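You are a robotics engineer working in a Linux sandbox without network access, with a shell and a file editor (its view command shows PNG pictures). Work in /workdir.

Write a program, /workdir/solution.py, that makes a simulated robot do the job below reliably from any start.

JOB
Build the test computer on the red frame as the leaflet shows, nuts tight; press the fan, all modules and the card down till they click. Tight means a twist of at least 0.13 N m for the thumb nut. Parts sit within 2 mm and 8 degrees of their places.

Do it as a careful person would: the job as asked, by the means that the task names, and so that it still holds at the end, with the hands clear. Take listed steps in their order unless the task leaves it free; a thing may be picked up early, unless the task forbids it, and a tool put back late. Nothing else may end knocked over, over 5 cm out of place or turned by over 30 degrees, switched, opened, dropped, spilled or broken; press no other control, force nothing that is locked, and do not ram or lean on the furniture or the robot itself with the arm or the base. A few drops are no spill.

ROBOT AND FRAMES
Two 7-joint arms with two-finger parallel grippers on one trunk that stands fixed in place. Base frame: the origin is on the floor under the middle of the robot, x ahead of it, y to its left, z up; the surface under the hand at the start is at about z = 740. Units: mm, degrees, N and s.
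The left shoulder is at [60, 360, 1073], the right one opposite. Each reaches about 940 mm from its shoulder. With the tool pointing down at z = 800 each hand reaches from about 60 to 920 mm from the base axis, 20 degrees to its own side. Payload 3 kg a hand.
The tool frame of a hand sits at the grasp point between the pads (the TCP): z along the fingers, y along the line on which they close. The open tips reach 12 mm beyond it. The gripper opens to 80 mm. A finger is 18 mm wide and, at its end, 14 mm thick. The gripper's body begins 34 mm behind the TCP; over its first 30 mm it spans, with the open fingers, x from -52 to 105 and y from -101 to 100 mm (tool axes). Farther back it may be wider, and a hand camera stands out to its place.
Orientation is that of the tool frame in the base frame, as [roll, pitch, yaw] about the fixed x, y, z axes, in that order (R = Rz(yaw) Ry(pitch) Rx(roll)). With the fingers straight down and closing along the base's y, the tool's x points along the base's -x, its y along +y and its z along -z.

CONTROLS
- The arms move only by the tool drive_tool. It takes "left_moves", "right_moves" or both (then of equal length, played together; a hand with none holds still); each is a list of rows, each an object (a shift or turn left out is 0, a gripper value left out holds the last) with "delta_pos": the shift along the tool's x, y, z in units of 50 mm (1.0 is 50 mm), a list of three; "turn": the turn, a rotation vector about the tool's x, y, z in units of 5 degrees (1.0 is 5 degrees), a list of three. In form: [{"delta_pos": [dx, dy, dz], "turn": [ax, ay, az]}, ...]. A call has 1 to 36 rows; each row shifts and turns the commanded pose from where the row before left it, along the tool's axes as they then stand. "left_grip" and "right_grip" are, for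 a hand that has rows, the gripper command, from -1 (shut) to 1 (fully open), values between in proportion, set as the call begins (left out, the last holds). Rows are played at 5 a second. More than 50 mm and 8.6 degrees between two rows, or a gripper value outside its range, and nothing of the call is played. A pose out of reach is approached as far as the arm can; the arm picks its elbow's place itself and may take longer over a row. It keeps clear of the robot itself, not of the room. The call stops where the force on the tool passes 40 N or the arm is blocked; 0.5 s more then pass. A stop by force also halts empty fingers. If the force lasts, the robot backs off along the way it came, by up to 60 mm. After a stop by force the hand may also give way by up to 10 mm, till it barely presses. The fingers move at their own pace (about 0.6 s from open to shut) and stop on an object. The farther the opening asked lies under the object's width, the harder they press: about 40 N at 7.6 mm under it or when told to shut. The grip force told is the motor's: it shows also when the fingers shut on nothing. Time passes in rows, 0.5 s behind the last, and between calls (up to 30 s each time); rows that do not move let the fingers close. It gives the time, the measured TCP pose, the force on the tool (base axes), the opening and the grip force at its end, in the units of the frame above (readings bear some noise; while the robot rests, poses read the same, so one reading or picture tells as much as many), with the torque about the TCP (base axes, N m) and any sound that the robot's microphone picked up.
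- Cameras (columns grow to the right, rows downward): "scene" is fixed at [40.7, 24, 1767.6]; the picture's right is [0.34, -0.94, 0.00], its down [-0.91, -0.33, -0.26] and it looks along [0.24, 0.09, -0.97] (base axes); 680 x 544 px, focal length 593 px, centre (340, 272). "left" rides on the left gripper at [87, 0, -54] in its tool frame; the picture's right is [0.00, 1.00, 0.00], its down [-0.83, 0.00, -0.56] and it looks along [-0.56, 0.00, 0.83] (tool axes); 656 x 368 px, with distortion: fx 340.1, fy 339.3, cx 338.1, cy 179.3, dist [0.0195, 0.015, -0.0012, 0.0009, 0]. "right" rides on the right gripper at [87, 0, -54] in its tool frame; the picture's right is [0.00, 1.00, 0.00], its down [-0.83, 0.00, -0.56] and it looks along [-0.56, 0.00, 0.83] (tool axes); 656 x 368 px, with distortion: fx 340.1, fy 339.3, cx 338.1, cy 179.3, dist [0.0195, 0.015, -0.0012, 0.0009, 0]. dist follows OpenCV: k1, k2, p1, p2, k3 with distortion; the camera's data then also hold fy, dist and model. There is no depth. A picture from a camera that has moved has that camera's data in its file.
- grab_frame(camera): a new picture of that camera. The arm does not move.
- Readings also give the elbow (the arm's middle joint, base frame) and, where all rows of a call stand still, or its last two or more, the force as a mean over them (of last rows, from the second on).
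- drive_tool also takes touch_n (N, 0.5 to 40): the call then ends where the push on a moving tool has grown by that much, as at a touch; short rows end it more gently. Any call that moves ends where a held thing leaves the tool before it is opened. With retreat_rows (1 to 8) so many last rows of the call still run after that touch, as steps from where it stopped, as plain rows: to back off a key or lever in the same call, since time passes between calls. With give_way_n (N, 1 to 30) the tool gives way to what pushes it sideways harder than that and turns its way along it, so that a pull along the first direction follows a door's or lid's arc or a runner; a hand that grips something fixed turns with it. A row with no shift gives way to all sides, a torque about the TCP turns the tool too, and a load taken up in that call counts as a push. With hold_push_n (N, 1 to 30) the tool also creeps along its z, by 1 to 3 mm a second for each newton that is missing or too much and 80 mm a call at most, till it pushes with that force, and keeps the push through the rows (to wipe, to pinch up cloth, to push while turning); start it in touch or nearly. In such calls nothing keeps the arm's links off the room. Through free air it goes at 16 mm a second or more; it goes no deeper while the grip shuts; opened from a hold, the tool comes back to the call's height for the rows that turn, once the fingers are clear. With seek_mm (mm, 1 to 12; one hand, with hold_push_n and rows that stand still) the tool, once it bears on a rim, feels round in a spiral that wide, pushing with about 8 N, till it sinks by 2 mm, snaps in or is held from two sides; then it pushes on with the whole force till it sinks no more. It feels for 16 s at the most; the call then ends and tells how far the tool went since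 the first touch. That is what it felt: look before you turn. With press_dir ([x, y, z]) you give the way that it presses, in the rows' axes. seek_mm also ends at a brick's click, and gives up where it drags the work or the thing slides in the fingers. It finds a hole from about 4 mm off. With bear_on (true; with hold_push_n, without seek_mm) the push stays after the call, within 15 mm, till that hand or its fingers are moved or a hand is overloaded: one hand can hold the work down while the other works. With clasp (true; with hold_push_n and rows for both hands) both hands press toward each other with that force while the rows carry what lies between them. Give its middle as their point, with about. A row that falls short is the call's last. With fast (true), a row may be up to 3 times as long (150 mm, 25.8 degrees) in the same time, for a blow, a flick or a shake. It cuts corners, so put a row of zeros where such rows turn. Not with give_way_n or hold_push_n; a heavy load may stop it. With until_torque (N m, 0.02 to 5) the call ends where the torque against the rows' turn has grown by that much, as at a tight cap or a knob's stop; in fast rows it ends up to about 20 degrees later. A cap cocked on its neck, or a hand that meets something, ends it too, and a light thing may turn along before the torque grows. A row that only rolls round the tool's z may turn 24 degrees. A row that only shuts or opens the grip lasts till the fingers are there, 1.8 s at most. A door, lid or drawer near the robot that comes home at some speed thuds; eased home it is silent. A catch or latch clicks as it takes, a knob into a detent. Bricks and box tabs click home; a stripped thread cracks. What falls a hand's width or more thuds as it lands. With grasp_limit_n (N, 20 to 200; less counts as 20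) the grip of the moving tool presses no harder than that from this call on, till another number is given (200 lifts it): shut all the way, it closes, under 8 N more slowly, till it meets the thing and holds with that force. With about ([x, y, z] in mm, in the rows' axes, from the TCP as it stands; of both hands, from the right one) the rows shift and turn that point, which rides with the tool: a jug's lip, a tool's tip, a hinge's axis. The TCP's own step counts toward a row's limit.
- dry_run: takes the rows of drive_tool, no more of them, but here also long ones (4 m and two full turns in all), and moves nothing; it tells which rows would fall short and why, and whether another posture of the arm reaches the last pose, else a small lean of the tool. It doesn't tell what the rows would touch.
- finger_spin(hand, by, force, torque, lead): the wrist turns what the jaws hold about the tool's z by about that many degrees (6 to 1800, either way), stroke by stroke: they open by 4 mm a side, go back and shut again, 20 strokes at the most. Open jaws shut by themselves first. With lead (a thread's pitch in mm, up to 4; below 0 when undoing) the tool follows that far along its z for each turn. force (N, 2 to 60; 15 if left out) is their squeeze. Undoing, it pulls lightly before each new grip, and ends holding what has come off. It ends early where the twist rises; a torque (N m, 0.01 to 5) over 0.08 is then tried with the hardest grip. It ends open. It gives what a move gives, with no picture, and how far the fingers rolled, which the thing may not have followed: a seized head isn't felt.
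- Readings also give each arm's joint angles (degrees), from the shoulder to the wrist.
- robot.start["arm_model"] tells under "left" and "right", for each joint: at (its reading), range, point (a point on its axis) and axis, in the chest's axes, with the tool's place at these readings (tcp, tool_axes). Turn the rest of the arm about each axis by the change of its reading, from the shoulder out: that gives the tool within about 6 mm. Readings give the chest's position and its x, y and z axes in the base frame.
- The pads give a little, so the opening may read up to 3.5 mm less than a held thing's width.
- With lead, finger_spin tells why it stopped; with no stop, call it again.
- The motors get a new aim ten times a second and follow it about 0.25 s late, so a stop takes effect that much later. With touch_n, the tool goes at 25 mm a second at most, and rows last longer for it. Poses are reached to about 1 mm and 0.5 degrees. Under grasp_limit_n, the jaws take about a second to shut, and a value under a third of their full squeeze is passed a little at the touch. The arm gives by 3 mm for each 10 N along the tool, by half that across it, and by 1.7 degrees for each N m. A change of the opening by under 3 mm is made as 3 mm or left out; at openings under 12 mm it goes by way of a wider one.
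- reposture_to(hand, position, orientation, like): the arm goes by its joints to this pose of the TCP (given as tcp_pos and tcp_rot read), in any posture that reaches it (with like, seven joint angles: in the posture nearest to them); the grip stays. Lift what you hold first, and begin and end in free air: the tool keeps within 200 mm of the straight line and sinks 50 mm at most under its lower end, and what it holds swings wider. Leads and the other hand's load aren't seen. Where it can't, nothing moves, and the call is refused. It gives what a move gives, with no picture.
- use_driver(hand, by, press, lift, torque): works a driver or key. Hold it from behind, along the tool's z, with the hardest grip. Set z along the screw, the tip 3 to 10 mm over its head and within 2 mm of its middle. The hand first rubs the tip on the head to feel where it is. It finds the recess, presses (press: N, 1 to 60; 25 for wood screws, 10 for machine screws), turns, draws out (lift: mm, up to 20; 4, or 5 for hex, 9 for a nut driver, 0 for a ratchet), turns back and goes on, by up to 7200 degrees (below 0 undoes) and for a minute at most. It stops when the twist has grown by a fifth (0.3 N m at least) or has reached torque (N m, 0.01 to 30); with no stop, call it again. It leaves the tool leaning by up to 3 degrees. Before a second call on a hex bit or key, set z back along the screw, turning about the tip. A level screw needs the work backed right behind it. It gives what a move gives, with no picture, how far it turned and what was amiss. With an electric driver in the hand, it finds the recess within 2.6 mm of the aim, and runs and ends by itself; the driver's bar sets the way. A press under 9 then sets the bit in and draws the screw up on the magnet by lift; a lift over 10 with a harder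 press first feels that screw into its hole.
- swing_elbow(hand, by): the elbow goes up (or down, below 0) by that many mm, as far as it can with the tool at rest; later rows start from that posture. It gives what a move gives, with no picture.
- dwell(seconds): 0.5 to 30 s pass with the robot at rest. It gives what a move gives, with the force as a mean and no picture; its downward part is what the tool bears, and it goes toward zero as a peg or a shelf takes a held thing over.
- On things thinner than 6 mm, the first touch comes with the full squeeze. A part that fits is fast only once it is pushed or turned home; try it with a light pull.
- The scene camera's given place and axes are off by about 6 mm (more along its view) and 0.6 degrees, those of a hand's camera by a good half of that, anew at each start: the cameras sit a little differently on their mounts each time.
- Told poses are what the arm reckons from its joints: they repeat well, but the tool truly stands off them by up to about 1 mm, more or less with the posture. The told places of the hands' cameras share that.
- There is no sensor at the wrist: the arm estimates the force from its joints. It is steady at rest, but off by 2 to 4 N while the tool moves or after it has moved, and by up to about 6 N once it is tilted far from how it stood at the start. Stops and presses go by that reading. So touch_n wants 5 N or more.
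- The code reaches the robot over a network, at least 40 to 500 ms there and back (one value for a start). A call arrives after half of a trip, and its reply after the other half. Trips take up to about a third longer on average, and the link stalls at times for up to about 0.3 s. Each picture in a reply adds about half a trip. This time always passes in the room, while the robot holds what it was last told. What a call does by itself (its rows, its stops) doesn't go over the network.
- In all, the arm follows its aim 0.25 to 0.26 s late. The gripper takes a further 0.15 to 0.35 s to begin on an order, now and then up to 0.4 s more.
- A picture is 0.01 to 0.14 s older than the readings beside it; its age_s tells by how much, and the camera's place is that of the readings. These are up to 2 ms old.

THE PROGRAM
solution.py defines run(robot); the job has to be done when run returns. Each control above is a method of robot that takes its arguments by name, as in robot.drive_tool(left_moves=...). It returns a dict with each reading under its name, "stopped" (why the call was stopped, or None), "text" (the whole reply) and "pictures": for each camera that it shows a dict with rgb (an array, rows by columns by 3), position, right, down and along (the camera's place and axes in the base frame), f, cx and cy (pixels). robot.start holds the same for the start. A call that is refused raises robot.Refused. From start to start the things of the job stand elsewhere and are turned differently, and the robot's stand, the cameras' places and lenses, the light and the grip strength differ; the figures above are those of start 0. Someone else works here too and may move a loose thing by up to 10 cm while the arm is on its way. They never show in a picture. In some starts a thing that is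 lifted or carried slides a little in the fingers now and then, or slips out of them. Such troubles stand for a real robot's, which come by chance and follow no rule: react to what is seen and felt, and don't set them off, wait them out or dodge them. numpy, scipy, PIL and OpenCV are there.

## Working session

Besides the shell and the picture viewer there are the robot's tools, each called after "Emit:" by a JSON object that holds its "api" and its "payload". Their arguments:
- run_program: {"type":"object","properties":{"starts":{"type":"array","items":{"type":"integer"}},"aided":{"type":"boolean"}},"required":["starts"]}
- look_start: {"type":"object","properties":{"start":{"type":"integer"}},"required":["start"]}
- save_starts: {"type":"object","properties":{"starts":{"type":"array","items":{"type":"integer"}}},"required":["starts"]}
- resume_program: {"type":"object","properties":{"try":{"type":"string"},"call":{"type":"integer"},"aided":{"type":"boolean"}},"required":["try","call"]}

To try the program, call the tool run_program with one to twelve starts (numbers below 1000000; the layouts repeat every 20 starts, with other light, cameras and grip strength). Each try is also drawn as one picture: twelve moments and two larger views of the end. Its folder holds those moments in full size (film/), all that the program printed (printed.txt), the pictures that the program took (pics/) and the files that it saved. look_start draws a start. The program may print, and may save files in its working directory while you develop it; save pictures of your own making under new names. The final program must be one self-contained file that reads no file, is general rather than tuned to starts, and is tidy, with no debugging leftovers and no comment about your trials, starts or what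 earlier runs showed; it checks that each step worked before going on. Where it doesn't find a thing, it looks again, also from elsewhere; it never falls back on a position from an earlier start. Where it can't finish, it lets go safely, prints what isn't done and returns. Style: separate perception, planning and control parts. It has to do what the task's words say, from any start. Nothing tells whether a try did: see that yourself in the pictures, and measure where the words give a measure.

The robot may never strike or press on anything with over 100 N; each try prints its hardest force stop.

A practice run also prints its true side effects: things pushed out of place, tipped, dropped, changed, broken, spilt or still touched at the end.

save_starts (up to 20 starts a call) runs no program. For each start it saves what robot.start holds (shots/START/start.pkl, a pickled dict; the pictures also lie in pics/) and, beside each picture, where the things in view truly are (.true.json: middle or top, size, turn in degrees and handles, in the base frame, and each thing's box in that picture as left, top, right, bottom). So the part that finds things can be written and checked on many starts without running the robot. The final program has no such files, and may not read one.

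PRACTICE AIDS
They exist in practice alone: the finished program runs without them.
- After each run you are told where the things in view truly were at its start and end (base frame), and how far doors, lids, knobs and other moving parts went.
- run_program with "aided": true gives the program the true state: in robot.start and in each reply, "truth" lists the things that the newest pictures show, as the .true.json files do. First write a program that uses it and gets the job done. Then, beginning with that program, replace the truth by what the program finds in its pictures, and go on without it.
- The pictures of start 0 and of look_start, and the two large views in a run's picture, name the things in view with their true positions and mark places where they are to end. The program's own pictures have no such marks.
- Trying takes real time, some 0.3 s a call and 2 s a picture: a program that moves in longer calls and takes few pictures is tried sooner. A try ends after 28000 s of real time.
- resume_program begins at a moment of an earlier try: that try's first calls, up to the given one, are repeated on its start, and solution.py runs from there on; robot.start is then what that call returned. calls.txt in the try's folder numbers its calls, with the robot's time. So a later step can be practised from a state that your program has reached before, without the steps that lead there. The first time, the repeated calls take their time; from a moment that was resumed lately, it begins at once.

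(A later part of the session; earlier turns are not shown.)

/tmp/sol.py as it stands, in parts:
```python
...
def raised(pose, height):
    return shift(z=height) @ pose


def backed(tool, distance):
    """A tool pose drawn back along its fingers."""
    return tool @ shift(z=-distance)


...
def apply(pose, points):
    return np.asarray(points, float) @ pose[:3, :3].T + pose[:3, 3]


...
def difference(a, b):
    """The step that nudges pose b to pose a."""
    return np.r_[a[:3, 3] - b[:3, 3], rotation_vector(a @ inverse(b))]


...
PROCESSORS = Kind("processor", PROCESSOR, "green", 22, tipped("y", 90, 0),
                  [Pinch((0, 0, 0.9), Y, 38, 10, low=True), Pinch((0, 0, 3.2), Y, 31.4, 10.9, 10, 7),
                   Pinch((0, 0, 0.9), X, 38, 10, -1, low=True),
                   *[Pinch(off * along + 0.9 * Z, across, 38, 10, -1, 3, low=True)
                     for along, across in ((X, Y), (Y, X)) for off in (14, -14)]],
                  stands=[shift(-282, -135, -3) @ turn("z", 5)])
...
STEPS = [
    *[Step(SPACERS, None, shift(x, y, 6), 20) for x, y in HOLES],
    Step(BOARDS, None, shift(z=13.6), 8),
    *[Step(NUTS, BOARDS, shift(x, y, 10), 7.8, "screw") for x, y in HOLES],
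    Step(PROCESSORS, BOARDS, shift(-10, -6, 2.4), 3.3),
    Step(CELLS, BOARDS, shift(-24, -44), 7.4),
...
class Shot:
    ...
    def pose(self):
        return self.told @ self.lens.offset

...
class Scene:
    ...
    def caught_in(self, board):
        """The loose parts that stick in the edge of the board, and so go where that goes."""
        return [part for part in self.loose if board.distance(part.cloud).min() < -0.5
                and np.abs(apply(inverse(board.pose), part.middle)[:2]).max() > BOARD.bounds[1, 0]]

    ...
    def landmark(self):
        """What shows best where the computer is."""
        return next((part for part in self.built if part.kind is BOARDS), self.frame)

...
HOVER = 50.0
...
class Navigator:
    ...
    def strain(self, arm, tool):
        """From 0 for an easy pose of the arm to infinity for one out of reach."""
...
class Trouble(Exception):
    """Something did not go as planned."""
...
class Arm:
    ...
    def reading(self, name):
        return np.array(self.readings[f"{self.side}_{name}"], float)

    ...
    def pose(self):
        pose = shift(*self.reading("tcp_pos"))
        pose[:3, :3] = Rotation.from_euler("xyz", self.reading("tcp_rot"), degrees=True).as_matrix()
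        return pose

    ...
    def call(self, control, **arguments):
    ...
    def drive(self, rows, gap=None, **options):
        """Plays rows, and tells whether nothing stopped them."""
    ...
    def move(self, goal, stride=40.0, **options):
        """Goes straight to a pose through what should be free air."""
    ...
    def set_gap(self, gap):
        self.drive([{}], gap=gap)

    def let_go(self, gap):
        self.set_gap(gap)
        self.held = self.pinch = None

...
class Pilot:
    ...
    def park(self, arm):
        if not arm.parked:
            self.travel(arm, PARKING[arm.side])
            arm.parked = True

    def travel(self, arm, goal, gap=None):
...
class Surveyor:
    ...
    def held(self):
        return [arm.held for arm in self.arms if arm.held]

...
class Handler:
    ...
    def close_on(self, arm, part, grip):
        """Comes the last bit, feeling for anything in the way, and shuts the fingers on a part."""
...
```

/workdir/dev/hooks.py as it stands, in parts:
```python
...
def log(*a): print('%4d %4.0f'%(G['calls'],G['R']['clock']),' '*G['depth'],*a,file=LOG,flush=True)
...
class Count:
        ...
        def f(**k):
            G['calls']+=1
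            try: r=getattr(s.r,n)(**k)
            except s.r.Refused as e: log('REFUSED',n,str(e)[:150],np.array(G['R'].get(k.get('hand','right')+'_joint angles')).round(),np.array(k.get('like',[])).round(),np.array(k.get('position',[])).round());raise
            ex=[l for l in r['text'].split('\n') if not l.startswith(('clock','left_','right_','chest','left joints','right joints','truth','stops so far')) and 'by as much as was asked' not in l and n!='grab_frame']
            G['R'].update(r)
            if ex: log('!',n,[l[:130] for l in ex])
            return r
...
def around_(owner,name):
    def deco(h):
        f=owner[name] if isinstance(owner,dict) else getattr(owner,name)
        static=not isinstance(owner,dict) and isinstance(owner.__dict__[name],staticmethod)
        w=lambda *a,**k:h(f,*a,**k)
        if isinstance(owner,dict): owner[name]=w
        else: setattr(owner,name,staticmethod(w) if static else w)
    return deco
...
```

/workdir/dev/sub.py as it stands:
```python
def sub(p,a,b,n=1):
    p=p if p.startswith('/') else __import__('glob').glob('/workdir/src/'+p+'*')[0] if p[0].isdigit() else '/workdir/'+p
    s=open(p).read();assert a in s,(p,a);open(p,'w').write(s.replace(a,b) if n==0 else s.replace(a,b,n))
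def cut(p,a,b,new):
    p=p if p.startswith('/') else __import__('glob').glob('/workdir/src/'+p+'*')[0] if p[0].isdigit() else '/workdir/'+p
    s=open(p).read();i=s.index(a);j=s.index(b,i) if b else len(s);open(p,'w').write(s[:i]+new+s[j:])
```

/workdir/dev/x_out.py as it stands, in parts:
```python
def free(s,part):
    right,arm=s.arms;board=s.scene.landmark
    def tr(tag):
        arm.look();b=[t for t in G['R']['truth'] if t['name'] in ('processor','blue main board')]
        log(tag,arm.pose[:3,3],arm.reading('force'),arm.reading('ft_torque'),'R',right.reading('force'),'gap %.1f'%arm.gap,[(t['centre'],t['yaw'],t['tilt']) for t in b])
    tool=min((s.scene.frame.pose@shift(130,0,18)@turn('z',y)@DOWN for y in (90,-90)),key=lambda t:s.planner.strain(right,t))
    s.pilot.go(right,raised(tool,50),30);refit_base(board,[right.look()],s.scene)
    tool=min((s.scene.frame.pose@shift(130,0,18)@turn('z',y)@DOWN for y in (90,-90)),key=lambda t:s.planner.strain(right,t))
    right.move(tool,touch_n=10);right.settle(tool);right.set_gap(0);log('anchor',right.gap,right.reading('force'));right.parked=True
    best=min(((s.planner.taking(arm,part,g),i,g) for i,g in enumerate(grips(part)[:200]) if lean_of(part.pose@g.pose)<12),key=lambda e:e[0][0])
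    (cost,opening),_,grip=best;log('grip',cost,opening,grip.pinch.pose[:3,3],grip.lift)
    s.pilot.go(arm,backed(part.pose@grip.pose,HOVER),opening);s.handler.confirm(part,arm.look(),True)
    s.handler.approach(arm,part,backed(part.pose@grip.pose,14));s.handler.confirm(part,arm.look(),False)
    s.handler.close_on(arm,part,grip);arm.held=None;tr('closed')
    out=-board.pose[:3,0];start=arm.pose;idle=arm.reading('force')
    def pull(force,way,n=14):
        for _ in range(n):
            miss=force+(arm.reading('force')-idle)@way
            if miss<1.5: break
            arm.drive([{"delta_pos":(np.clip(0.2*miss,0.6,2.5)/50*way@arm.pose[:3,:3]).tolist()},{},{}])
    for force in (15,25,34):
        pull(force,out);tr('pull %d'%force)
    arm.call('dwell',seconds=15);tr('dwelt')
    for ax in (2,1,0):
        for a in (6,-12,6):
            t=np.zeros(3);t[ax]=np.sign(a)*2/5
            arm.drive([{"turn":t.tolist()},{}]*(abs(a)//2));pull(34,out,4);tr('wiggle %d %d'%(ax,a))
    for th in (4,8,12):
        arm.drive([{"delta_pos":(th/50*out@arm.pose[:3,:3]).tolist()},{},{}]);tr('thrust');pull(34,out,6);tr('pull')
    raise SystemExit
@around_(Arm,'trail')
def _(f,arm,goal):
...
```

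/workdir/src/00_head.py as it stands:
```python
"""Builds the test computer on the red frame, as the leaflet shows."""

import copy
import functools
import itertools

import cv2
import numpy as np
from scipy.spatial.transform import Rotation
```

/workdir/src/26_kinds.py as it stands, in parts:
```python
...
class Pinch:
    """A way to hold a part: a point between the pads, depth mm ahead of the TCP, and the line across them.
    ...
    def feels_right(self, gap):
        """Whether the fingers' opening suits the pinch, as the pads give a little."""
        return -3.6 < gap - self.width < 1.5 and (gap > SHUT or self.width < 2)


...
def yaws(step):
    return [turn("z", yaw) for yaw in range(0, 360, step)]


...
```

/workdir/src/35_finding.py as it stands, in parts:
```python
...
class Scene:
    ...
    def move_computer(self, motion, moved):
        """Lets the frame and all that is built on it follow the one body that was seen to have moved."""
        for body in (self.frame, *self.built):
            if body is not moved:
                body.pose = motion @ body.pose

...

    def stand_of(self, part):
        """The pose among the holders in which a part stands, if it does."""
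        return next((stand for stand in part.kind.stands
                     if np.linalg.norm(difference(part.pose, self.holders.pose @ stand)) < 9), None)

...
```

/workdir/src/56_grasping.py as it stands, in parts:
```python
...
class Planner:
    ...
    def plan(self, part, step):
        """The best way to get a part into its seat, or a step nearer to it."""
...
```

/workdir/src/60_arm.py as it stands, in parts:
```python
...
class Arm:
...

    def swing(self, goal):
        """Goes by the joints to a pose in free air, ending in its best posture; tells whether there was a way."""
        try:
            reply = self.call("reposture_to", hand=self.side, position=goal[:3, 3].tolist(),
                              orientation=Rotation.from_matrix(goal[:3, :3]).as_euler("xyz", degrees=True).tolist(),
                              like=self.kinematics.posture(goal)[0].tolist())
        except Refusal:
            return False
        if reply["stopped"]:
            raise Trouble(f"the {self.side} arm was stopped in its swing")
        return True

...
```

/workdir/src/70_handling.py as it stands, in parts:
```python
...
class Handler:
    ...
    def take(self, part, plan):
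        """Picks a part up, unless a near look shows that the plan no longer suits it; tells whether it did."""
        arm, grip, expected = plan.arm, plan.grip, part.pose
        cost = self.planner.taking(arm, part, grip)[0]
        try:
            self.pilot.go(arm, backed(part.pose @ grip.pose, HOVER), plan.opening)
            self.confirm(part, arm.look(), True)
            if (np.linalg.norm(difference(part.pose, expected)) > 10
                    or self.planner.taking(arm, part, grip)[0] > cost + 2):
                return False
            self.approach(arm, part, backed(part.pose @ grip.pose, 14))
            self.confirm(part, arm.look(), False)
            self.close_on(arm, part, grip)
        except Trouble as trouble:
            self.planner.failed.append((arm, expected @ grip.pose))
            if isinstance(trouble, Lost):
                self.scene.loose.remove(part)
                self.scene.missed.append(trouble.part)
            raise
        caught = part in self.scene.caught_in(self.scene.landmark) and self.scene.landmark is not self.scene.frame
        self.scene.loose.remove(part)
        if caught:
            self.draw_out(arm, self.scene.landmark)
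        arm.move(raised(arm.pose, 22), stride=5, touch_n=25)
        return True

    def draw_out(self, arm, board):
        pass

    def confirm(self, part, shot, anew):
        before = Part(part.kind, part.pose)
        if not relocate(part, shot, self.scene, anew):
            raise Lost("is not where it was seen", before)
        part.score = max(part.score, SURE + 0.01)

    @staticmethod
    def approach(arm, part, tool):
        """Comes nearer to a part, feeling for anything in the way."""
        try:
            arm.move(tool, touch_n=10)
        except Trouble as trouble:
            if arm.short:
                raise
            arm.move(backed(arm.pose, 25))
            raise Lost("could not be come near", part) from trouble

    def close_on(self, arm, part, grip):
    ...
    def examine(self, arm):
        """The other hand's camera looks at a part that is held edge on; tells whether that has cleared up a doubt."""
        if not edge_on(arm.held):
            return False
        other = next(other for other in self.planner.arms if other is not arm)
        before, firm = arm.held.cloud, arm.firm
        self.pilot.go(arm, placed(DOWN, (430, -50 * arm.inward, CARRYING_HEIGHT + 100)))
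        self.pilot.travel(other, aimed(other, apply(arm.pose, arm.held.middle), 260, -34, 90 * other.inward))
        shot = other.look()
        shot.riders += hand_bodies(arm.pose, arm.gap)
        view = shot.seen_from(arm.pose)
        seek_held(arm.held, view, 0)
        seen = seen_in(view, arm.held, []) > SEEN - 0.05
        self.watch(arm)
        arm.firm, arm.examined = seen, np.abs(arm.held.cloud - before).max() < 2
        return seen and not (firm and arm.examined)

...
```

```bash
cd /workdir; grep -n "=== step" runs/045_start225/log.txt; ls runs/045_start225/state*; python3 - <<'E'
s=open('/workdir/dev/x_out.py').read()
a=s.index("    for force in (15,25,34):");b=s.index("@around_(Arm,'trail')")
new='''    for i in range(8):
        pull(21,out);arm.call('dwell',seconds=30);tr('creep %d'%i)
    for ax,amp in ((2,3),(2,6),(0,4),(1,6)):
        for rep in range(3):
            for a in (amp,-2*amp,amp):
                t=np.zeros(3);t[ax]=np.sign(a)*1.5/5
                arm.drive([{"turn":t.tolist()},{}]*int(abs(a)/1.5)+[{}])
                if rep==0: tr('  at %d'%a)
            pull(21,out,4);tr('wiggle %d %d'%(ax,amp))
            if arm.gap<20: raise SystemExit
    raise SystemExit
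@around_(Builder,'do')
def _(f,s,step):
    if STEPS.index(step)>=5: free(s,[p for p in s.scene.loose if p.kind is PROCESSORS][0])
'''
open('/workdir/dev/x_out.py','w').write(s[:a]+new)
E
grep -n "scenario\|sits\|=== step 4" runs/045_start225/log.txt | tail -4; sed -n 66,72p runs/045_start225/log.txt | cut -c1-150
```

```text
5:  20   32  === step 0 spacer real 92
17:  40   95  === step 1 spacer real 144
29:  65  134  === step 2 spacer real 185
44: 101  190  === step 3 spacer real 256
59: 139  253  === step 4 board real 351
runs/045_start225/state00.pk
runs/045_start225/state01.pk
runs/045_start225/state02.pk
runs/045_start225/state03.pk
runs/045_start225/state04.pk
43: 101  190   sits True 0.84 [ 0.2 -0.4  0.7] t0.4 TRUE[ 0.  -0.2 -0.6] t0 y-6.0
58: 139  253   sits True 0.83 [-0.   0.   1.1] t0.2 TRUE[-0.9  0.8 -0.3] t0 y140.0
59: 139  253  === step 4 board real 351
70: 168  295   sits True 0.60 [ 0.4 -0.2  0.2] t0.1 TRUE[ 0.4 -0.3 -0.1] t0 y-90.0
 158  281   held 0.54 [ 0.1  0.  -0.2  0.  -0.5 -0.3] [-9.1 10.  13.7] 
 160  284   held 0.53 [ 0.  0. -0.  0. -0. -0.] [-9.1 10.1 13.7] 
 162  288   touch_down 1 left 10.4 (0.2 0.0|0.2 -0.1 0.14)  -> left 0.7 (-0.1 -0.1|0.1 0.4 0.24) F[-4.   2.7  9.4] gap 41.8
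 168  295   base frame 0.63 [-0.4 -0.1  0.1 -0.1] total [-0.9  0.6  0.8 -0.5]
 168  295   sits True 0.60 [ 0.4 -0.2  0.2] t0.1 TRUE[ 0.4 -0.3 -0.1] t0 y-90.0
 173  306  base board 0.71 [ 0.8 -0.  -0.7  0. ] total [-0.1  0.6  0.1 -0.5]
 183  320  anchor 14.6 [-1.  -3.  -1.6]
```

```bash
cd /workdir; python3 - <<'E'
s=open('/workdir/dev/x_out.py').read()
s=s.replace("    if STEPS.index(step)>=5: free(","    if STEPS.index(step)<5: return f(s,step)\n    free(")
open('/workdir/dev/x_out.py','w').write(s)
E
dev/mk DUMP=0 RESUME=runs/045_start225/state04.pk EXTRA=dev/x_out.py
```

```text
(no output)
```

Emit:
{"api": "resume_program", "payload": {"try": "045_start225", "call": 139, "aided": true}}

```text
start 225: the program ran to its end; ended at 878 s after 280 calls; force stops 0; side effects: rig frame is still touched; rig chip is still touched; picture: runs/051_start225/film.png
truly, at the start (base frame, mm): nylon spacer middle [399.0, 122.0, 754.0], turned -44.0 degrees; nylon spacer middle [338.0, 243.0, 754.0], turned 6.0 degrees; nylon spacer middle [353.0, 191.0, 754.0], turned -54.0 degrees; nylon spacer middle [339.0, -88.0, 754.0], turned 141.0 degrees; blue main board middle [483.0, 388.0, 772.0], turned -14.0 degrees; processor middle [391.0, 410.0, 758.0], turned -85.0 degrees; alloy heat sink middle [324.0, 81.0, 762.0], turned 28.0 degrees; test drive middle [566.0, -182.0, 783.0], turned -90.0 degrees; clock cell middle [516.0, -225.0, 758.0], turned 0.0 degrees; thumb nut middle [352.0, -212.0, 755.0], turned 94.0 degrees; thumb nut middle [398.0, -26.0, 755.0], turned 109.0 degrees; thumb nut middle [486.0, -161.0, 755.0], turned 164.0 degrees; thumb nut middle [323.0, -245.0, 749.0], turned -94.0 degrees; cooler fan middle [406.0, -214.0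, 755.0], turned 97.0 degrees; green memory module middle [561.0, -80.0, 764.0], turned 0.0 degrees; green memory module middle [561.0, -126.0, 764.0], turned 0.0 degrees
truly, at the end (base frame, mm): nylon spacer middle [448.0, 208.0, 764.0], turned -6.0 degrees; nylon spacer middle [446.0, 53.0, 764.0], turned 139.0 degrees; blue main board middle [526.0, 130.0, 785.0], turned -91.0 degrees; processor middle [534.0, 571.0, 766.0], turned -163.0 degrees; alloy heat sink middle [322.0, 79.0, 761.0], turned 27.0 degrees; test drive middle [566.0, -185.0, 783.0], turned -90.0 degrees; thumb nut middle [352.0, -215.0, 755.0], turned 94.0 degrees; thumb nut middle [398.0, -29.0, 755.0], turned 109.0 degrees; thumb nut middle [486.0, -164.0, 755.0], turned 164.0 degrees; thumb nut middle [323.0, -245.0, 749.0], turned -94.0 degrees; cooler fan middle [406.0, -217.0, 755.0], turned 97.0 degrees; green memory module middle [561.0, -82.0, 764.0], turned 0.0 degrees; green memory module middle [561.0, -129.0, 764.0], turned 0.0 degrees; power module middle [373.0, -141.0, 768.0], turned -90.0 degrees; network card middle [661.0, -142.0, 748.0], turned -112.0 degrees; test frame middle [525.0, 101.0, 763.0], turned -91.0 degrees
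```

```bash
cd /workdir; grep -A70 anchor runs/051_start225/log.txt | cut -c1-210 | head -70
```

```text
 180  317  anchor 14.6 [-2.8 -4.9  0.5]
 180  317  grip 5.2455278285238975 51 [  0.  -14.    0.9] 0.0
 183  323  reloc processor 0.62 [ 1.1  1.1  0.6  0.6  0.8 -1.2] t2 TRUE[-0.2 -0.1 -0.2] t2 y-163.0
 185  326  reloc processor 0.68 [-0.   0.3 -0.4 -1.1 -0.2  0.3] t2 TRUE[-0.2 -0.4  0.2] t2 y-163.0
 188  332  closed gap 36.2 [-0.  -0.  -0.3] F [ 0.5 -0.6 -1.3]
 189  332  closed [521.8 239.1 777.9] [ 0.5 -0.6 -1.3] [-0.   0.4 -0.1] R [-2.6 -5.5  0.2] gap 36.2 [([526.0, 129.0, 785.0], -91.0, 0), ([526.0, 224.0, 770.0], -163.0, 3)]
 205  380  creep 0 [521.4 250.7 778.5] [  1.4 -14.2  -0.7] [-0.2  0.5 -0.3] R [-2.3 11.6 -0.4] gap 36.2 [([525.0, 136.0, 785.0], -91.0, 0), ([526.0, 235.0, 771.0], -164.0, 4)]
 215  422  creep 1 [521.8 263.1 777.9] [ 0.3 -0.1  1.3] [-0.1  0.1 -0.1] R [-2.4  6.6 -0.5] gap 36.2 [([525.0, 133.0, 785.0], -91.0, 0), ([526.0, 247.0, 770.0], -163.0, 1)]
 231  471  creep 2 [522.5 297.3 777.3] [-0.9 -1.6 -0.2] [ 0.1 -0.  -0.1] R [-1.4  5.4 -0.7] gap 36.2 [([525.0, 132.0, 785.0], -91.0, 0), ([527.0, 281.0, 769.0], -163.0, 1)]
 247  520  creep 3 [523.4 331.7 776.9] [ 1.2 -0.9  0.3] [ 0.   0.2 -0. ] R [-1.7  3.8  0.7] gap 36.2 [([525.0, 132.0, 785.0], -91.0, 0), ([528.0, 315.0, 769.0], -163.0, 1)]
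 263  570  creep 4 [524.6 365.9 776.3] [ 0.1 -2.8 -1.7] [ 0.3  0.  -0.2] R [-2.   3.1  0.5] gap 36.2 [([525.0, 131.0, 785.0], -91.0, 0), ([529.0, 350.0, 768.0], -163.0, 1)]
 279  619  creep 5 [525.3 400.4 776. ] [ 0.  -1.2 -0.9] [ 0.   0.1 -0.1] R [-1.1  2.6 -0.5] gap 36.2 [([525.0, 131.0, 785.0], -91.0, 0), ([530.0, 384.0, 768.0], -163.0, 1)]
 295  668  creep 6 [526.8 434.3 775.3] [-1.1 -1.5 -0.7] [ 0.1 -0.2 -0.1] R [-1.1  1.8  0.3] gap 36.2 [([525.0, 130.0, 785.0], -91.0, 0), ([531.0, 418.0, 767.0], -163.0, 1)]
 311  717  creep 7 [527.4 468.8 774.4] [-0.3 -1.2 -3.6] [ 0.1 -0.1 -0.1] R [-1.9  1.7 -0.5] gap 36.2 [([526.0, 130.0, 785.0], -91.0, 0), ([532.0, 452.0, 766.0], -163.0, 1)]
 313  719    at 3 [527.5 468.6 775.4] [-0.4 -1.  -1.4] [ 0.  -0.1 -0. ] R [-2.1  1.3  1.1] gap 36.2 [([526.0, 130.0, 785.0], -91.0, 0), ([531.0, 452.0, 767.0], -166.0, 1)]
 315  722    at -6 [527.9 469.2 775.1] [-2.  -1.8 -0.1] [ 0.  -0.2 -0.2] R [-2.   1.3  1. ] gap 36.2 [([526.0, 130.0, 785.0], -91.0, 0), ([533.0, 453.0, 767.0], -160.0, 1)]
 317  724    at 3 [528.  469.4 775. ] [-0.1 -2.7  0.2] [ 0.1  0.1 -0.1] R [-1.1  1.6  0.3] gap 36.2 [([526.0, 130.0, 785.0], -91.0, 0), ([532.0, 453.0, 767.0], -163.0, 1)]
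 322  730  wiggle 2 3 [527.5 479.  774.6] [ 0.  -2.5 -1. ] [ 0.1  0.  -0.1] R [-1.7  1.7 -0.5] gap 36.2 [([526.0, 130.0, 785.0], -91.0, 0), ([532.0, 463.0, 766.0], -163.0, 1)]
 330  741  wiggle 2 3 [527.9 488.7 774.4] [-0.2 -2.1 -2. ] [ 0.2  0.1 -0.1] R [-0.9  1.1  0.3] gap 36.2 [([526.0, 130.0, 785.0], -91.0, 0), ([532.0, 472.0, 766.0], -162.0, 1)]
 338  752  wiggle 2 3 [528.6 498.9 773.9] [ 1.  -1.6 -0.1] [ 0.2  0.1 -0.2] R [-0.8  0.8  0.3] gap 36.2 [([526.0, 130.0, 785.0], -91.0, 0), ([533.0, 482.0, 766.0], -162.0, 1)]
 340  755    at 6 [528.7 499.2 773.9] [-0.9 -0.6 -1.8] [ 0.1  0.1 -0.2] R [-2.   0.8  0.8] gap 36.2 [([526.0, 130.0, 785.0], -91.0, 0), ([532.0, 482.0, 766.0], -168.0, 1)]
 342  760    at -12 [528.7 499.3 773.9] [ 1.3  0.2 -1.4] [-0.1  0.2 -0.2] R [-1.8  0.6  1. ] gap 36.2 [([526.0, 130.0, 785.0], -91.0, 0), ([535.0, 483.0, 766.0], -157.0, 2)]
 344  762    at 6 [528.7 499.5 774.5] [ 0.8 -1.1 -2.6] [ 0.1  0.2 -0.1] R [-0.7  0.9 -0.5] gap 36.2 [([526.0, 130.0, 785.0], -91.0, 0), ([533.0, 483.0, 766.0], -163.0, 1)]
 349  768  wiggle 2 6 [528.4 508.7 774.2] [-0.4 -0.9 -2.7] [ 0.   0.1 -0.1] R [-0.6  0.9 -0.5] gap 36.2 [([526.0, 130.0, 785.0], -91.0, 0), ([533.0, 492.0, 766.0], -163.0, 1)]
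 357  782  wiggle 2 6 [528.5 518.2 773.7] [ 1.  -2.3 -2.3] [ 0.3  0.1 -0.1] R [-0.7  0.4  0.4] gap 36.2 [([526.0, 130.0, 785.0], -91.0, 0), ([533.0, 502.0, 765.0], -162.0, 1)]
 365  797  wiggle 2 6 [529.5 528.2 773.6] [-0.7 -0.9 -1.9] [ 0.   0.  -0.1] R [-0.6  0.5 -0.5] gap 36.2 [([526.0, 130.0, 785.0], -91.0, 0), ([534.0, 512.0, 765.0], -163.0, 1)]
 367  799    at 4 [528.9 528.8 773.4] [-0.9 -1.4 -2.2] [ 0.1 -0.  -0.1] R [-1.6 -0.3  0.9] gap 36.2 [([526.0, 130.0, 785.0], -91.0, 0), ([534.0, 512.0, 765.0], -162.0, 2)]
 369  802    at -8 [529.  528.2 774.4] [ 1.3 -2.3 -4.4] [ 0.2  0.1 -0.1] R [-1.6  0.1  1. ] gap 36.2 [([526.0, 130.0, 785.0], -91.0, 0), ([533.0, 511.0, 766.0], -163.0, 5)]
 371  804    at 4 [529.  528.3 774. ] [ 0.9 -2.6 -3.7] [ 0.3  0.1 -0.1] R [-1.5  0.1 -0.5] gap 36.2 [([526.0, 130.0, 785.0], -91.0, 0), ([533.0, 512.0, 766.0], -163.0, 2)]
 376  809  wiggle 0 4 [528.8 538.1 773.3] [ 1.1 -3.1 -0.7] [ 0.3  0.1 -0.2] R [-0.4  0.4 -0.6] gap 36.2 [([526.0, 130.0, 785.0], -91.0, 0), ([533.0, 521.0, 765.0], -163.0, 2)]
 384  821  wiggle 0 4 [530.1 547.8 774.4] [-0.2 -1.5 -0.1] [ 0.2  0.  -0.1] R [-1.3 -0.1  0.4] gap 36.2 [([526.0, 130.0, 785.0], -91.0, 0), ([534.0, 531.0, 766.0], -163.0, 4)]
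 392  833  wiggle 0 4 [530.1 557.9 773.9] [-0.4  0.5 -3.5] [-0.1  0.1 -0.2] R [-1.6 -0.2  0.8] gap 36.2 [([526.0, 130.0, 785.0], -91.0, 0), ([534.0, 541.0, 766.0], -163.0, 5)]
 394  836    at 6 [530.2 557.8 774.4] [-0.5 -1.4 -1.3] [ 0.2  0.1 -0.2] R [-1.3 -0.4 -0.5] gap 36.2 [([526.0, 130.0, 785.0], -91.0, 0), ([534.0, 540.0, 768.0], -163.0, 7)]
 396  840    at -12 [530.5 558.  773.8] [-0.2 -1.5 -2. ] [ 0.2  0.1 -0.1] R [-1.4  0.1 -0.6] gap 36.2 [([526.0, 130.0, 785.0], -91.0, 0), ([534.0, 542.0, 764.0], -163.0, 8)]
 398  843    at 6 [530.3 558.4 773.6] [ 0.8 -1.7 -2.3] [ 0.1  0.1 -0.1] R [-0.5 -0.3 -0.6] gap 36.2 [([526.0, 130.0, 785.0], -91.0, 0), ([534.0, 542.0, 765.0], -163.0, 5)]
 403  848  wiggle 1 6 [530.5 567.7 774. ] [ 0.6 -1.6 -0.1] [ 0.1  0.1 -0.1] R [-0.6 -0.1 -0.6] gap 36.2 [([526.0, 130.0, 785.0], -91.0, 0), ([534.0, 551.0, 766.0], -163.0, 5)]
 411  863  wiggle 1 6 [530.4 578.2 773.8] [ 1.8 -1.6 -1.2] [ 0.1  0.3 -0.1] R [-0.7 -0.4  0.2] gap 36.2 [([526.0, 130.0, 785.0], -91.0, 0), ([534.0, 561.0, 766.0], -163.0, 5)]
 419  878  wiggle 1 6 [530.4 588.2 773.9] [ 2.1 -0.8 -0.5] [ 0.1  0.3 -0.2] R [-1.4 -0.4 -0.7] gap 36.2 [([526.0, 130.0, 785.0], -91.0, 0), ([534.0, 571.0, 766.0], -163.0, 5)]
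```

```bash
cd /workdir; cat src/38_tracking.py src/65_survey.py
```

```text
# ----------------------------------------------------------------------------
# Perception, fourth part: following things from near by
# ----------------------------------------------------------------------------

def seen_in(shot, body, others):
    trace = Trace(shot, body, [*others, *shot.riders])
    trace.search(2)
    return agreement([trace])


def spun_like(part, pose):
    """The pose of a round part or of the cell, turned about its axis to be as near to another pose as can be."""
    if part.kind is CELLS:
        face = part.face * (1 if part.face @ pose[:3, 1] > 0 else -1)
        top = pose[:3, 2] if part.slope < 45 and abs(face @ pose[:3, 2]) < 0.7 else Z if part.slope >= 45 else X
        return frame_from(face, top - face * (face @ top), part.middle) @ shift(z=-10)
    axis = part.pose[:3, 2] * (-1 if part.kind is SPACERS and part.pose[:3, 2] @ pose[:3, 2] < 0 else 1)
    return frame_from(pose[:3, 1], axis, part.pose[:3, 3]) if abs(axis @ pose[:3, 1]) < 0.5 else part.pose


def refit_holders(shot, scene):
    """Corrects the pose of the holders, which show better than the thin parts in them, and so that of these."""
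    standing = [(part, scene.stand_of(part)) for part in scene.loose if part.kind.thin]
    fit(scene.holders, [shot], np.array([3, 3, 0.4, 0.05, 0.05, 0.3]), scene.bodies, (14, 6, 3, 2))
    for part, stand in standing:
        if stand is not None:
            part.pose = scene.holders.pose @ stand


def relocate(part, shot, scene, anew=True):
    """Corrects a loose part's pose from a near shot and its earlier ones, and tells whether that bears it out."""
    others, start, shots = [body for body in scene.bodies if body is not part], part.pose, [shot, *part.shots[:2]]
    if Trace(shot, part, [*others, *shot.riders]).worth.sum() < 10:
        return part.score > SURE
    if scene.stand_of(part) is not None and part.kind.thin:
        refit_holders(shot, scene)
        play = 0.3 if part.kind is CELLS else 1.5
        fit(part, [shot], np.array([play, play, 0.2, 1.5, 1.5, 1.5]), others, (5, 3, 2))
    elif scene.stand_of(part) is not None:
        fit(part, shots, np.array([3, 3, 0.4, 0.3, 0.3, 3]), others, (12, 5, 3, 2))
    elif not anew:
        fit(part, shots, np.array([2, 2, 2, 4, 4, 4]), others, (5, 3, 2))
    else:
        score, guess = best_guess([part], shots, others, 10)
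        if part.kind.round or score < SURE:
            rival = best_guess(guesses_at(part.kind, part.middle, shot.eye, scene), shots, others, 10, 4)
            guess = rival[1] if rival[0] > score + 0.03 else guess
        part.pose = guess.pose
    if level(part, scene):
        fit(part, shots, np.array([2, 2, 0.2, 0.1, 0.1, 6]), others, (4, 2, 2))
        level(part, scene)
    if part.kind.round or part.kind is CELLS and scene.stand_of(part) is None:
        part.pose = spun_like(part, start)
    part.shots = shots
    doubtful = anew and part.score < SURE
    return seen_in(shot, part, others) > ((SEEN if part.kind.thin else SURE - 0.08) if doubtful else SEEN / 2)


def pinched(pose, pinch):
    """The pose, in the tool's axes, into which the closing fingers push a part."""
    point, across = apply(pose, pinch.pose[:3, 3]), pose[:3, :3] @ pinch.pose[:3, 1]
    return shift(point[0], 0, point[2]) @ aligning(across, Y * np.sign(across[1])) @ shift(*-point) @ pose


def edge_on(held):
    """Whether the hand's own camera sees only the edge of a held part."""
    return held.kind.thin and abs(held.face[1]) > 0.9


def seek_held(held, shot, gain):
    """Follows a part that has slid or swung in the fingers, where that suits a shot better by this gain.

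    A pose that leaves few of the part's edges in sight counts for less, as these are easily matched by chance.
    """
    pivot, in_sight = np.array([0, 0, 6.0]), Trace(shot, held, shot.riders).worth.sum() + 1
    guesses = [Part(held.kind, shift(*pivot) @ turn("y", angle) @ shift(*-pivot) @ held.pose)
               for angle in range(-40, 41, 8)]
    scores = [Trace(shot, guess, shot.riders).sweep(36) for guess in guesses]
    for i in np.argsort(scores)[-3:]:
        score = fit(guesses[i], [shot], np.array([6, 0.3, 4, 0.5, 8, 0.5]), reaches=(36, 8, 4, 2))
        score *= min(1.4 * Trace(shot, guesses[i], shot.riders).worth.sum() / in_sight, 1)
        if score > seen_in(shot, held, []) + gain:
            held.pose = guesses[i].pose


def refit_held(held, shot):
    """Corrects a held part's pose by a shot, both in the tool's axes, and tells whether the shot shows it."""
    if fit(held, [shot], np.array([1.2, 0.3, 0.6, 0.5, 2.5, 0.5]), reaches=(6, 3, 2)) < 0.45 and not edge_on(held):
        seek_held(held, shot, 0.08)
    return seen_in(shot, held, []) > SEEN - 0.05


def ends_show(held, shot):
    """Whether the short edges of a part that is seen edge on lie where they should; only they tell of a slide."""
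    trace = Trace(shot, held, shot.riders)
    trace.search(2)
    short = np.abs(trace.normal[:, 1]) > 0.8
    return (trace.weight * np.exp(-trace.errors()[0] ** 2))[short].sum() > 0.2 * trace.worth[short].sum()


def refit_base(base, shots, scene):
    """Corrects the pose of the frame or of a part on it, and tells whether the last shot shows it."""
    start = base.pose
    if seen_in(shots[-1], base, scene.bodies) < 0.55:
        others, best = [scene.holders, *scene.loose], (0, None)
        for reaches in ((12, 5, 3, 2), (40, 16, 8, 4, 2)):
            moved = Body(base.shape, start)
            score = fit(moved, shots[-1:], np.array([12, 12, 0.2, 0.1, 0.1, 4]), others, reaches)
            best = max(best, (score, moved.pose), key=lambda entry: entry[0])
        if best[0] > seen_in(shots[-1], base, others) + 0.1:
            base.pose, shots = best[1], shots[-1:]
            scene.move_computer(base.pose @ inverse(start), base)
    start = base.pose
    fit(base, shots, np.array([1.5, 1.5, 0.4, 0.1, 0.1, 0.7]), scene.bodies, (6, 3, 2))
    scene.move_computer(base.pose @ inverse(start), base)
    return seen_in(shots[-1], base, scene.bodies) > SEEN


def strayed(part, slides, leans=(0,), tips=(0,)):
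    """Where a part may be that is not home: a thin one slides along its slot, leans across it and tips along it."""
    along = part.kind.along
    return [Part(part.kind, part.pose @ shift(*slide * along) @ turn(lean * along + tip * np.cross(Z, along)))
            for slide, lean, tip in (itertools.product(slides, leans, tips) if part.kind.thin else [(0, 0, 0)])]


def seated(part, shot, scene, tips=()):
    """The part as a shot shows it, if that is in its seat on the computer, where it may have tipped by these angles."""
    found = refit_base(scene.frame if part.kind is BOARDS else scene.landmark, [shot], scene)
    across = abs(unit(apply(inverse(part.pose), shot.eye)) @ part.kind.along) < 0.4
    guesses = strayed(part, (0, 4, -4, 9, -9, 15, -15) if across else (0,)) + strayed(part, (0,), tips=tips)
    others = [body for body in scene.bodies if body is not part]
    scores = [fit(guess, [shot], np.array([0.8, 0.8, 2.5, 2, 2, 2]), others, (6, 4, 2)) - 0.03 * (i > 0)
              for i, guess in enumerate(guesses)]
    seen = guesses[int(np.argmax(scores))]
    off = (seen.pose - part.pose)[:3, 3]
    least = SURE - 0.08 if part.kind is SINKS else SEEN - 0.05  # the sink's fins pass for its edge
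    if (found and max(scores) > least and np.linalg.norm(off[:2]) < 1.8 + len(tips) / 2 and -3.5 < off[2] < 2
            and seen.tilt < part.tilt + 7 + max(tips, default=0)):
        return seen
    return None


def take_back(part, shots, scene):
    """Counts a part that has missed its seat as loose again, where the shots show it."""
    scene.built.remove(part)
    if shots:
        score, found = best_guess(strayed(part, range(-24, 25, 6), (0, -10, 10)), shots, scene.bodies, 6, 4)
        if score > SURE - 0.05:
            scene.loose.append(found)


def take_stock(shots, scene, held, wanted=None):
    """Brings the loose parts up to date: those that the shots no longer show go, and missing ones are sought.

    A wanted kind is sought first, also in what was taken for something else with some doubt.
    """
    for part in list(scene.loose):
        near = [shot for shot in best_shots(shots, part.middle, part.kind.spot) if shot.shows(part.cloud).mean() > 0.9]
        others = [body for body in scene.bodies if body is not part]
        if near and (part.score < SURE + 0.08 * bool(wanted) or evidence(part, near, others) < SEEN - 0.08):
            scene.loose.remove(part)
    view = TopView(shots, scene)
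    for kind in sorted(KIT, key=lambda kind: kind is not wanted):
        if scene.missing(kind, held) > 0:
            scene.loose += find_parts(kind, scene.missing(kind, held), shots, view, scene)
# ----------------------------------------------------------------------------
# Control, second part: looking round
# ----------------------------------------------------------------------------

class Surveyor:
    def __init__(self, pilot):
        self.pilot, self.navigator = pilot, pilot.navigator
        self.scene, self.arms = self.navigator.scene, self.navigator.arms

    @property
    def held(self):
        return [arm.held for arm in self.arms if arm.held]

    def views(self, arm, *views):
        """Shots of targets, each given with a distance and perhaps a pitch and a yaw, as far as the arm can take them."""
        shots = []
        for view in views:
            tool = self.navigator.viewpoint(arm, *view)
            if tool is not None:
                self.pilot.go(arm, tool, None if arm.held or arm.gap > WIDEST - 1 else WIDEST)
                shots.append(arm.look())
                if arm.held:
                    shots[-1].riders.append(Body(arm.held.shape, shots[-1].tool @ arm.held.pose))
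        return shots

    def nearest_arm(self, point):
        return min(self.arms, key=lambda arm: np.linalg.norm(point - arm.kinematics.shoulder)
                   + 120 * arm.parked + 200 * bool(arm.held))

    def seek(self, finder, targets):
        """What a finder makes out from high up over one of the targets, and the shot of it."""
        for target in targets:
            for shot in self.views(self.nearest_arm(target), (target, 460)):
                found = finder(shot)
                if found is not None:
                    return found, shot
        raise Trouble("the red frame was not found")

    def mat_views(self, side, yaw=0):
        """Views that cover the left (-1) or the right (1) half of the mat and the table round it."""
        return [(apply(self.scene.mat.pose, (28 + side * x, y, -10)), 330, 34, yaw)
                for x, y in ((0, -30 - 80 * side), (270, -115), (270, 45))]

    def survey(self):
        """Finds the frame, calibrates both hand cameras on it, and finds the parts."""
        targets = np.array([(x, y, 740.0) for x in (520, 400, 640) for y in (30, -150, 250)])
        frame, high = self.seek(find_frame, targets)
        self.scene.lay_out(frame)
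        shots = []
        for arm in sorted(self.arms, key=lambda arm: arm.parked):
            own = [high] if high.lens is arm.lens else []
            own += self.views(arm, (apply(frame.pose, (28, 0, 0)), 240, 10, 80 * arm.inward), *self.mat_views(arm.inward))
            balance_colours(arm.lens, own, self.scene.mat)
            if min(calibrate(arm.lens, own, frame)) < SEEN:
                raise Trouble(f"the {arm.side} camera could not be calibrated")
            shots += own
        self.scene.lay_out(frame)
        self.scene.leaflet.shape = leaflet_room(TopView(shots, self.scene).leaflet_feet())
        self.take_stock(shots)

    def take_stock(self, shots, wanted=None):
        if shots:
            take_stock(shots, self.scene, self.held, wanted)

    def look_round(self, point, distance):
        """Shots of a point from two sides."""
        arm = self.nearest_arm(point)
        return self.views(arm, (point, distance), (point, distance, 20, 80 * arm.inward))

    def weakest(self, kind):
        """The loose part of a kind that is least sure to be there."""
        return min((part for part in self.scene.loose if part.kind is kind), key=lambda part: part.score, default=None)

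    def sure_of(self, kind):
        weakest = self.weakest(kind)
        return self.scene.missing(kind, self.held) <= 0 and (weakest is None or weakest.score > SURE)

    def retrace(self, lost):
        """Seeks a lost part where it may have come to rest, and looks from near by at what only seems to be it."""
        self.scene.stray, kind = lost.part, lost.part.kind
        for point in lost.points:
            shots, checked = self.look_round(np.r_[point[:2], FRAME_TOP], 270), []
            self.take_stock(shots, kind)
            while len(checked) < 3 and self.scene.missing(kind, self.held) <= 0:
                part = self.weakest(kind)
                if part is None or part.score > SURE + 0.08:
                    return
                if any(np.linalg.norm(part.middle - place) < 25 for place in checked):
                    part.score += 0.1
                    break
                checked.append(part.middle)
                shots += self.look_round(part.middle, 120 + kind.shape.radius)
                self.take_stock(shots, kind)
            if self.sure_of(kind):
                return
        if self.scene.missing(kind, self.held) > 0:
            self.search(kind, 0)

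    def search(self, kind, yaw):
        """Looks over the whole table till there is no doubt about the parts of a kind."""
        shots = []
        for arm in sorted(self.arms, key=lambda arm: arm.parked):
            shots += self.views(arm, *self.mat_views(arm.inward, arm.inward * yaw))
            self.take_stock(shots, kind)
            if self.sure_of(kind):
                return

    def find_computer(self):
        """Finds the frame again when it is not where it was."""
        before = self.scene.landmark
        finder = find_frame if before is self.scene.frame else lambda shot: find_board(shot, before)
        found, _ = self.seek(finder, [apply(before.pose, (x, y, 0)) for x, y in ((20, 0), (-60, -50), (100, -50))])
        self.scene.move_computer(found.pose @ inverse(before.pose), None)
```

```bash
cd /workdir; cat > dev/e.py <<'E'
from sub import *
sub('70','''            self.close_on(arm, part, grip)
        except''','''            self.close_on(arm, part, grip)
            if part in self.scene.caught:
                self.draw_out(arm, plan.opening)
        except''')
cut('70',"        caught = part in","    def confirm",'''        self.scene.loose.remove(part)
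        arm.move(raised(arm.pose, 22), stride=5, touch_n=25)
        return True

    def other(self, arm):
        return next(other for other in self.planner.arms if other is not arm)

    def draw_out(self, arm, opening):
        """Frees the held part from the board's edge by a long, steady pull, while the other hand holds the frame."""
        other, start, board = self.other(arm), arm.pose, self.scene.landmark.pose
        ways = np.r_[board[:3, :2].T, -board[:3, :2].T]
        way, free = ways[np.argmax(ways @ (apply(start, arm.held.middle) - board[:3, 3]))], False
        hold = min((backed(self.scene.frame.pose @ HANDLE.pose @ flip, HANDLE.depth) for flip in yaws(180)),
                   key=lambda tool: self.planner.strain(other, tool))
        with contextlib.suppress(Trouble):
            self.pilot.travel(other, raised(hold, HOVER), 2 * HANDLE.width)
            other.move(hold, touch_n=10)
            other.set_gap(0)
            free = HANDLE.feels_right(other.gap) and arm.haul(way, 19, 28)
        if not free:
            if arm.held:
                arm.move(start, stride=3)
            arm.let_go(opening)
            arm.move(raised(arm.pose, HOVER))
        other.set_gap(2 * HANDLE.width)
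        self.pilot.park(other)
        if not free:
            raise Trouble("a part stays caught in the board")

''')
sub('70','''        other = next(other for other in self.planner.arms if other is not arm)
        before, firm = arm.held.cloud, arm.firm
''','''        other, before, firm = self.other(arm), arm.held.cloud, arm.firm
''')
sub('60','''    def swing(self, goal):
        """Goes by the joints''','''    def haul(self, way, force, length):
        """Keeps up a pull till the tool has come this far, and tells whether it has within some minutes."""
        start = self.pose
        for _ in range(80):
            missing = force + (self.reading("force") - self.idle) @ way
            if (self.pose - start)[:3, 3] @ way > length:
                return True
            if missing > 2.5:
                self.drive([{"delta_pos": (min(0.2 * missing, 2.5) / 50 * way @ self.pose[:3, :3]).tolist()}, {}, {}])
            else:
                self.call("dwell", seconds=8)
        return False

    def swing(self, goal):
        """Goes by the joints''')
sub('35',"for body in (self.frame, *self.built):\n            if body is not moved","for body in (self.frame, *self.built, *self.caught):\n            if body is not moved")
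sub('35','''    def stand_of(self, part):''','''    @property
    def caught(self):
        """The loose parts that stick in the computer."""
        return [] if self.landmark is self.frame else self.caught_in(self.landmark)

    def stand_of(self, part):''')
sub('26',"KIT = {","HANDLE = Pinch((130, 0, 14), X, 14.8, 4)  # the frame is held by the drive's slot\n\nKIT = {")
sub('00',"import itertools","import contextlib\nimport itertools")
E
dev/py dev/e.py; cat src/00_head.py; sed -n 92,108p src/26_kinds.py; grep -n "def backed" -A3 src/10*; cat > dev/x_out.py <<'E'
@around_(Arm,'haul')
def _(f,arm,way,force,length):
    p=arm.pose;r=f(arm,way,force,length);log('HAUL',r,difference(arm.pose,p));return r
E
dev/mk DUMP=0 RESUME=runs/045_start225/state04.pk EXTRA=dev/x_out.py SKIP=5,6,7,8 LAST=9
```

```text
"""Builds the test computer on the red frame, as the leaflet shows."""

import copy
import functools
import contextlib
import itertools

import cv2
import numpy as np
from scipy.spatial.transform import Rotation
              stands=[shift(266, -153, -10)], thin=True)
CARDS = Kind("card", CARD, "red", 32, tipped("x", 360, 0, 90, -90),
             [*[Pinch((x, 0, 45), Y, 1.6, 6, 8, cost) for x, cost in ((0, 0), (5, 1.5), (10, 4), (14, 4.5))],
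              *[Pinch((-32, y, 45.3), X, 20, 9, -1, 4) for y in (-4.7, 4.7)],
              *[Pinch((-32, y, 40), Z, 16, 9, -1) for y in (-4.7, 4.7)]],
             stands=[shift(253, -87, -10) @ turn("z", yaw) for yaw in (0, 180)], thin=True)

# What is in the kit, large parts first.
HANDLE = Pinch((130, 0, 14), X, 14.8, 4)  # the frame is held by the drive's slot

KIT = {BOARDS: 1, DRIVES: 1, MEMORIES: 2, CARDS: 1, POWERS: 1, SINKS: 1, FANS: 1, PROCESSORS: 1, CELLS: 1,
       NUTS: 4, SPACERS: 4}


class Part(Body):
    def __init__(self, kind, pose):
        super().__init__(kind.shape, pose)
39:def backed(tool, distance):
40-    """A tool pose drawn back along its fingers."""
41-    return tool @ shift(z=-distance)
42-
```

```bash
cd /workdir; cat > dev/e.py <<'E'
from sub import *
sub('00',"import copy\nimport functools\nimport contextlib\n","import contextlib\nimport copy\nimport functools\n")
sub('26',"# What is in the kit, large parts first.\nHANDLE = Pinch((130, 0, 14), X, 14.8, 4)  # the frame is held by the drive's slot\n\n","HANDLE = Pinch((130, 0, 14), X, 14.8, 4)  # the frame can be held by the drive's slot\n\n# What is in the kit, large parts first.\n")
E
dev/py dev/e.py; dev/mk DUMP=0 RESUME=runs/045_start225/state04.pk EXTRA=dev/x_out.py SKIP=5,6,7,8 LAST=9
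```

```text
(no output)
```

Emit:
{"api": "resume_program", "payload": {"try": "045_start225", "call": 139, "aided": true}}

```text
start 225: the program ran to its end; ended at 502 s after 116 calls; force stops 0; side effects: none; picture: runs/052_start225/film.png
truly, at the start (base frame, mm): nylon spacer middle [399.0, 122.0, 754.0], turned -44.0 degrees; nylon spacer middle [338.0, 243.0, 754.0], turned 6.0 degrees; nylon spacer middle [353.0, 191.0, 754.0], turned -54.0 degrees; nylon spacer middle [339.0, -88.0, 754.0], turned 141.0 degrees; blue main board middle [483.0, 388.0, 772.0], turned -14.0 degrees; processor middle [391.0, 410.0, 758.0], turned -85.0 degrees; alloy heat sink middle [324.0, 81.0, 762.0], turned 28.0 degrees; test drive middle [566.0, -182.0, 783.0], turned -90.0 degrees; clock cell middle [516.0, -225.0, 758.0], turned 0.0 degrees; thumb nut middle [352.0, -212.0, 755.0], turned 94.0 degrees; thumb nut middle [398.0, -26.0, 755.0], turned 109.0 degrees; thumb nut middle [486.0, -161.0, 755.0], turned 164.0 degrees; thumb nut middle [323.0, -245.0, 749.0], turned -94.0 degrees; cooler fan middle [406.0, -214.0, 755.0], turned 97.0 degrees; green memory module middle [561.0, -80.0, 764.0], turned 0.0 degrees; green memory module middle [561.0, -126.0, 764.0], turned 0.0 degrees
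truly, at the end (base frame, mm): nylon spacer middle [603.0, 209.0, 764.0], turned -44.0 degrees; blue main board middle [525.0, 132.0, 785.0], turned -91.0 degrees; processor middle [519.0, 142.0, 776.0], turned -91.0 degrees; alloy heat sink middle [324.0, 81.0, 762.0], turned 28.0 degrees; test drive middle [566.0, -182.0, 783.0], turned -90.0 degrees; clock cell middle [516.0, -225.0, 758.0], turned 0.0 degrees; thumb nut middle [398.0, -26.0, 755.0], turned 109.0 degrees; thumb nut middle [323.0, -245.0, 749.0], turned -94.0 degrees; green memory module middle [561.0, -79.0, 764.0], turned 0.0 degrees; green memory module middle [561.0, -125.0, 764.0], turned 0.0 degrees; network card middle [659.0, -140.0, 748.0], turned -113.0 degrees; yellow duster middle [535.0, -464.0, 762.0], its own corners [[588.0, -408.0, 741.0], [633.0, -494.0, 743.0], [503.0, -432.0, 792.0], [483.0, -389.0, 741.0]], 20% lying open
```

```bash
cd /workdir; grep -A70 "step 9" runs/052_start225/log.txt | cut -c1-200 | head -60
```

```text
 169  296  === step 9 processor real 51
 169  296   take processor [525.3 222.8 769.9] t1 left cost 13.6 lean 7 open 51 rest 
 173  318   reloc processor 0.55 [ 0.5  0.6  0.5  0.   0.3 -1.1] t1 TRUE[-0.8 -0.3 -0.4] t2 y-162.0
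 175  321   reloc processor 0.66 [ 0.  -0.   0.2 -0.2 -0.3  0. ] t1 TRUE[-0.8 -0.3 -0.6] t2 y-162.0
 179  328   closed gap 36.2 [-0.1  0.7  0.4] F [ 1.2 -0.3 -2.6]
 215  431   HAUL True [ 0.3 30.1 -0.1  0.  -0.1  0. ]
 223  450   held 0.58 [-0.  -0.   0.1  0.1  0.4  0. ] [14.4 -0.  13.2]  
 225  455   touch_down 1 left -15.8 (-103.5 155.0|0.4 7.5 0.60)  -> left -25.0 (-103.7 154.8|0.3 7.2 0.60) F[-1.1  0.4  3.4] gap 36.2
 228  459   take processor [416.9 293.3 749.8] t0 left cost 5.4 lean 7 open 51  
 232  464   reloc processor 0.65 [ 1.3 -1.5  0.5  0.9 -0.1 -0.1] t0 TRUE[-0.1  1.3 -0.3] t0 y-90.0
 234  467   reloc processor 0.59 [-0.1  0.1  0.1  0.   0.1 -0. ] t0 TRUE[-0.1  1.1 -0.4] t0 y-90.0
 237  473   closed gap 36.2 [ 0.4 -0.8 -0.2] F [ 0.3 -0.6 -0.5]
 242  479   held 0.59 [-0.2 -0.  -0.1 -0.  -0.3  0.1] [ 1.  -0.  13.4]  
 242  479   base board 0.65 [-0.4  3.5  0.1  0. ] total [-1.2  4.   0.9 -0.5]
 244  484   held 0.54 [ 0.1 -0.  -0.1 -0.   0.   0. ] [ 1.1 -0.1 13.4]  
 244  484   base board 0.34 [-0.  -0.  -0.1  0. ] total [-1.3  4.   0.9 -0.4]
 247  490   touch_down 1 left 6.5 (0.1 0.5|0.3 -0.0 0.11)  -> left -0.4 (0.5 -0.3|0.3 -0.0 0.01) F[-2.5  0.9  8.5] gap 36.2
 253  496   base board 0.68 [ 0.1 -0.3 -0.1 -0. ] total [-1.1  3.7  0.8 -0.4]
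 253  496   sits True 0.60 [ 0.4 -1.2 -0.2] t3.6 TRUE[-0.5  0.6 -0.6] t0 y-91.0
 255  502  END real 598
```

```bash
cd /workdir; cat dev/ov; dev/mk DUMP=0
```

```text
#!/bin/bash
# overview of a log: steps and troubles, repeated lines folded
for d in "$@"; do echo "#### $d"; grep -E "TROUBLE|Trace|Error|END|===|REFUSED|thud|pop|crack" /workdir/runs/$d/log.txt | awk '{k=$3" "$4" "$5" "$6" "$7" "$8" "$9; if ($3=="===") {printf "%s[%s %s@%s/%ss]", (st?"":"\n"), $5,substr($(NF-2),1,4),$1,$2; st=1; p=""} else if (k==p) printf "+"; else {printf "\n  %s", substr($0,1,130); st=0; p=k}} END{print ""}'; done
```

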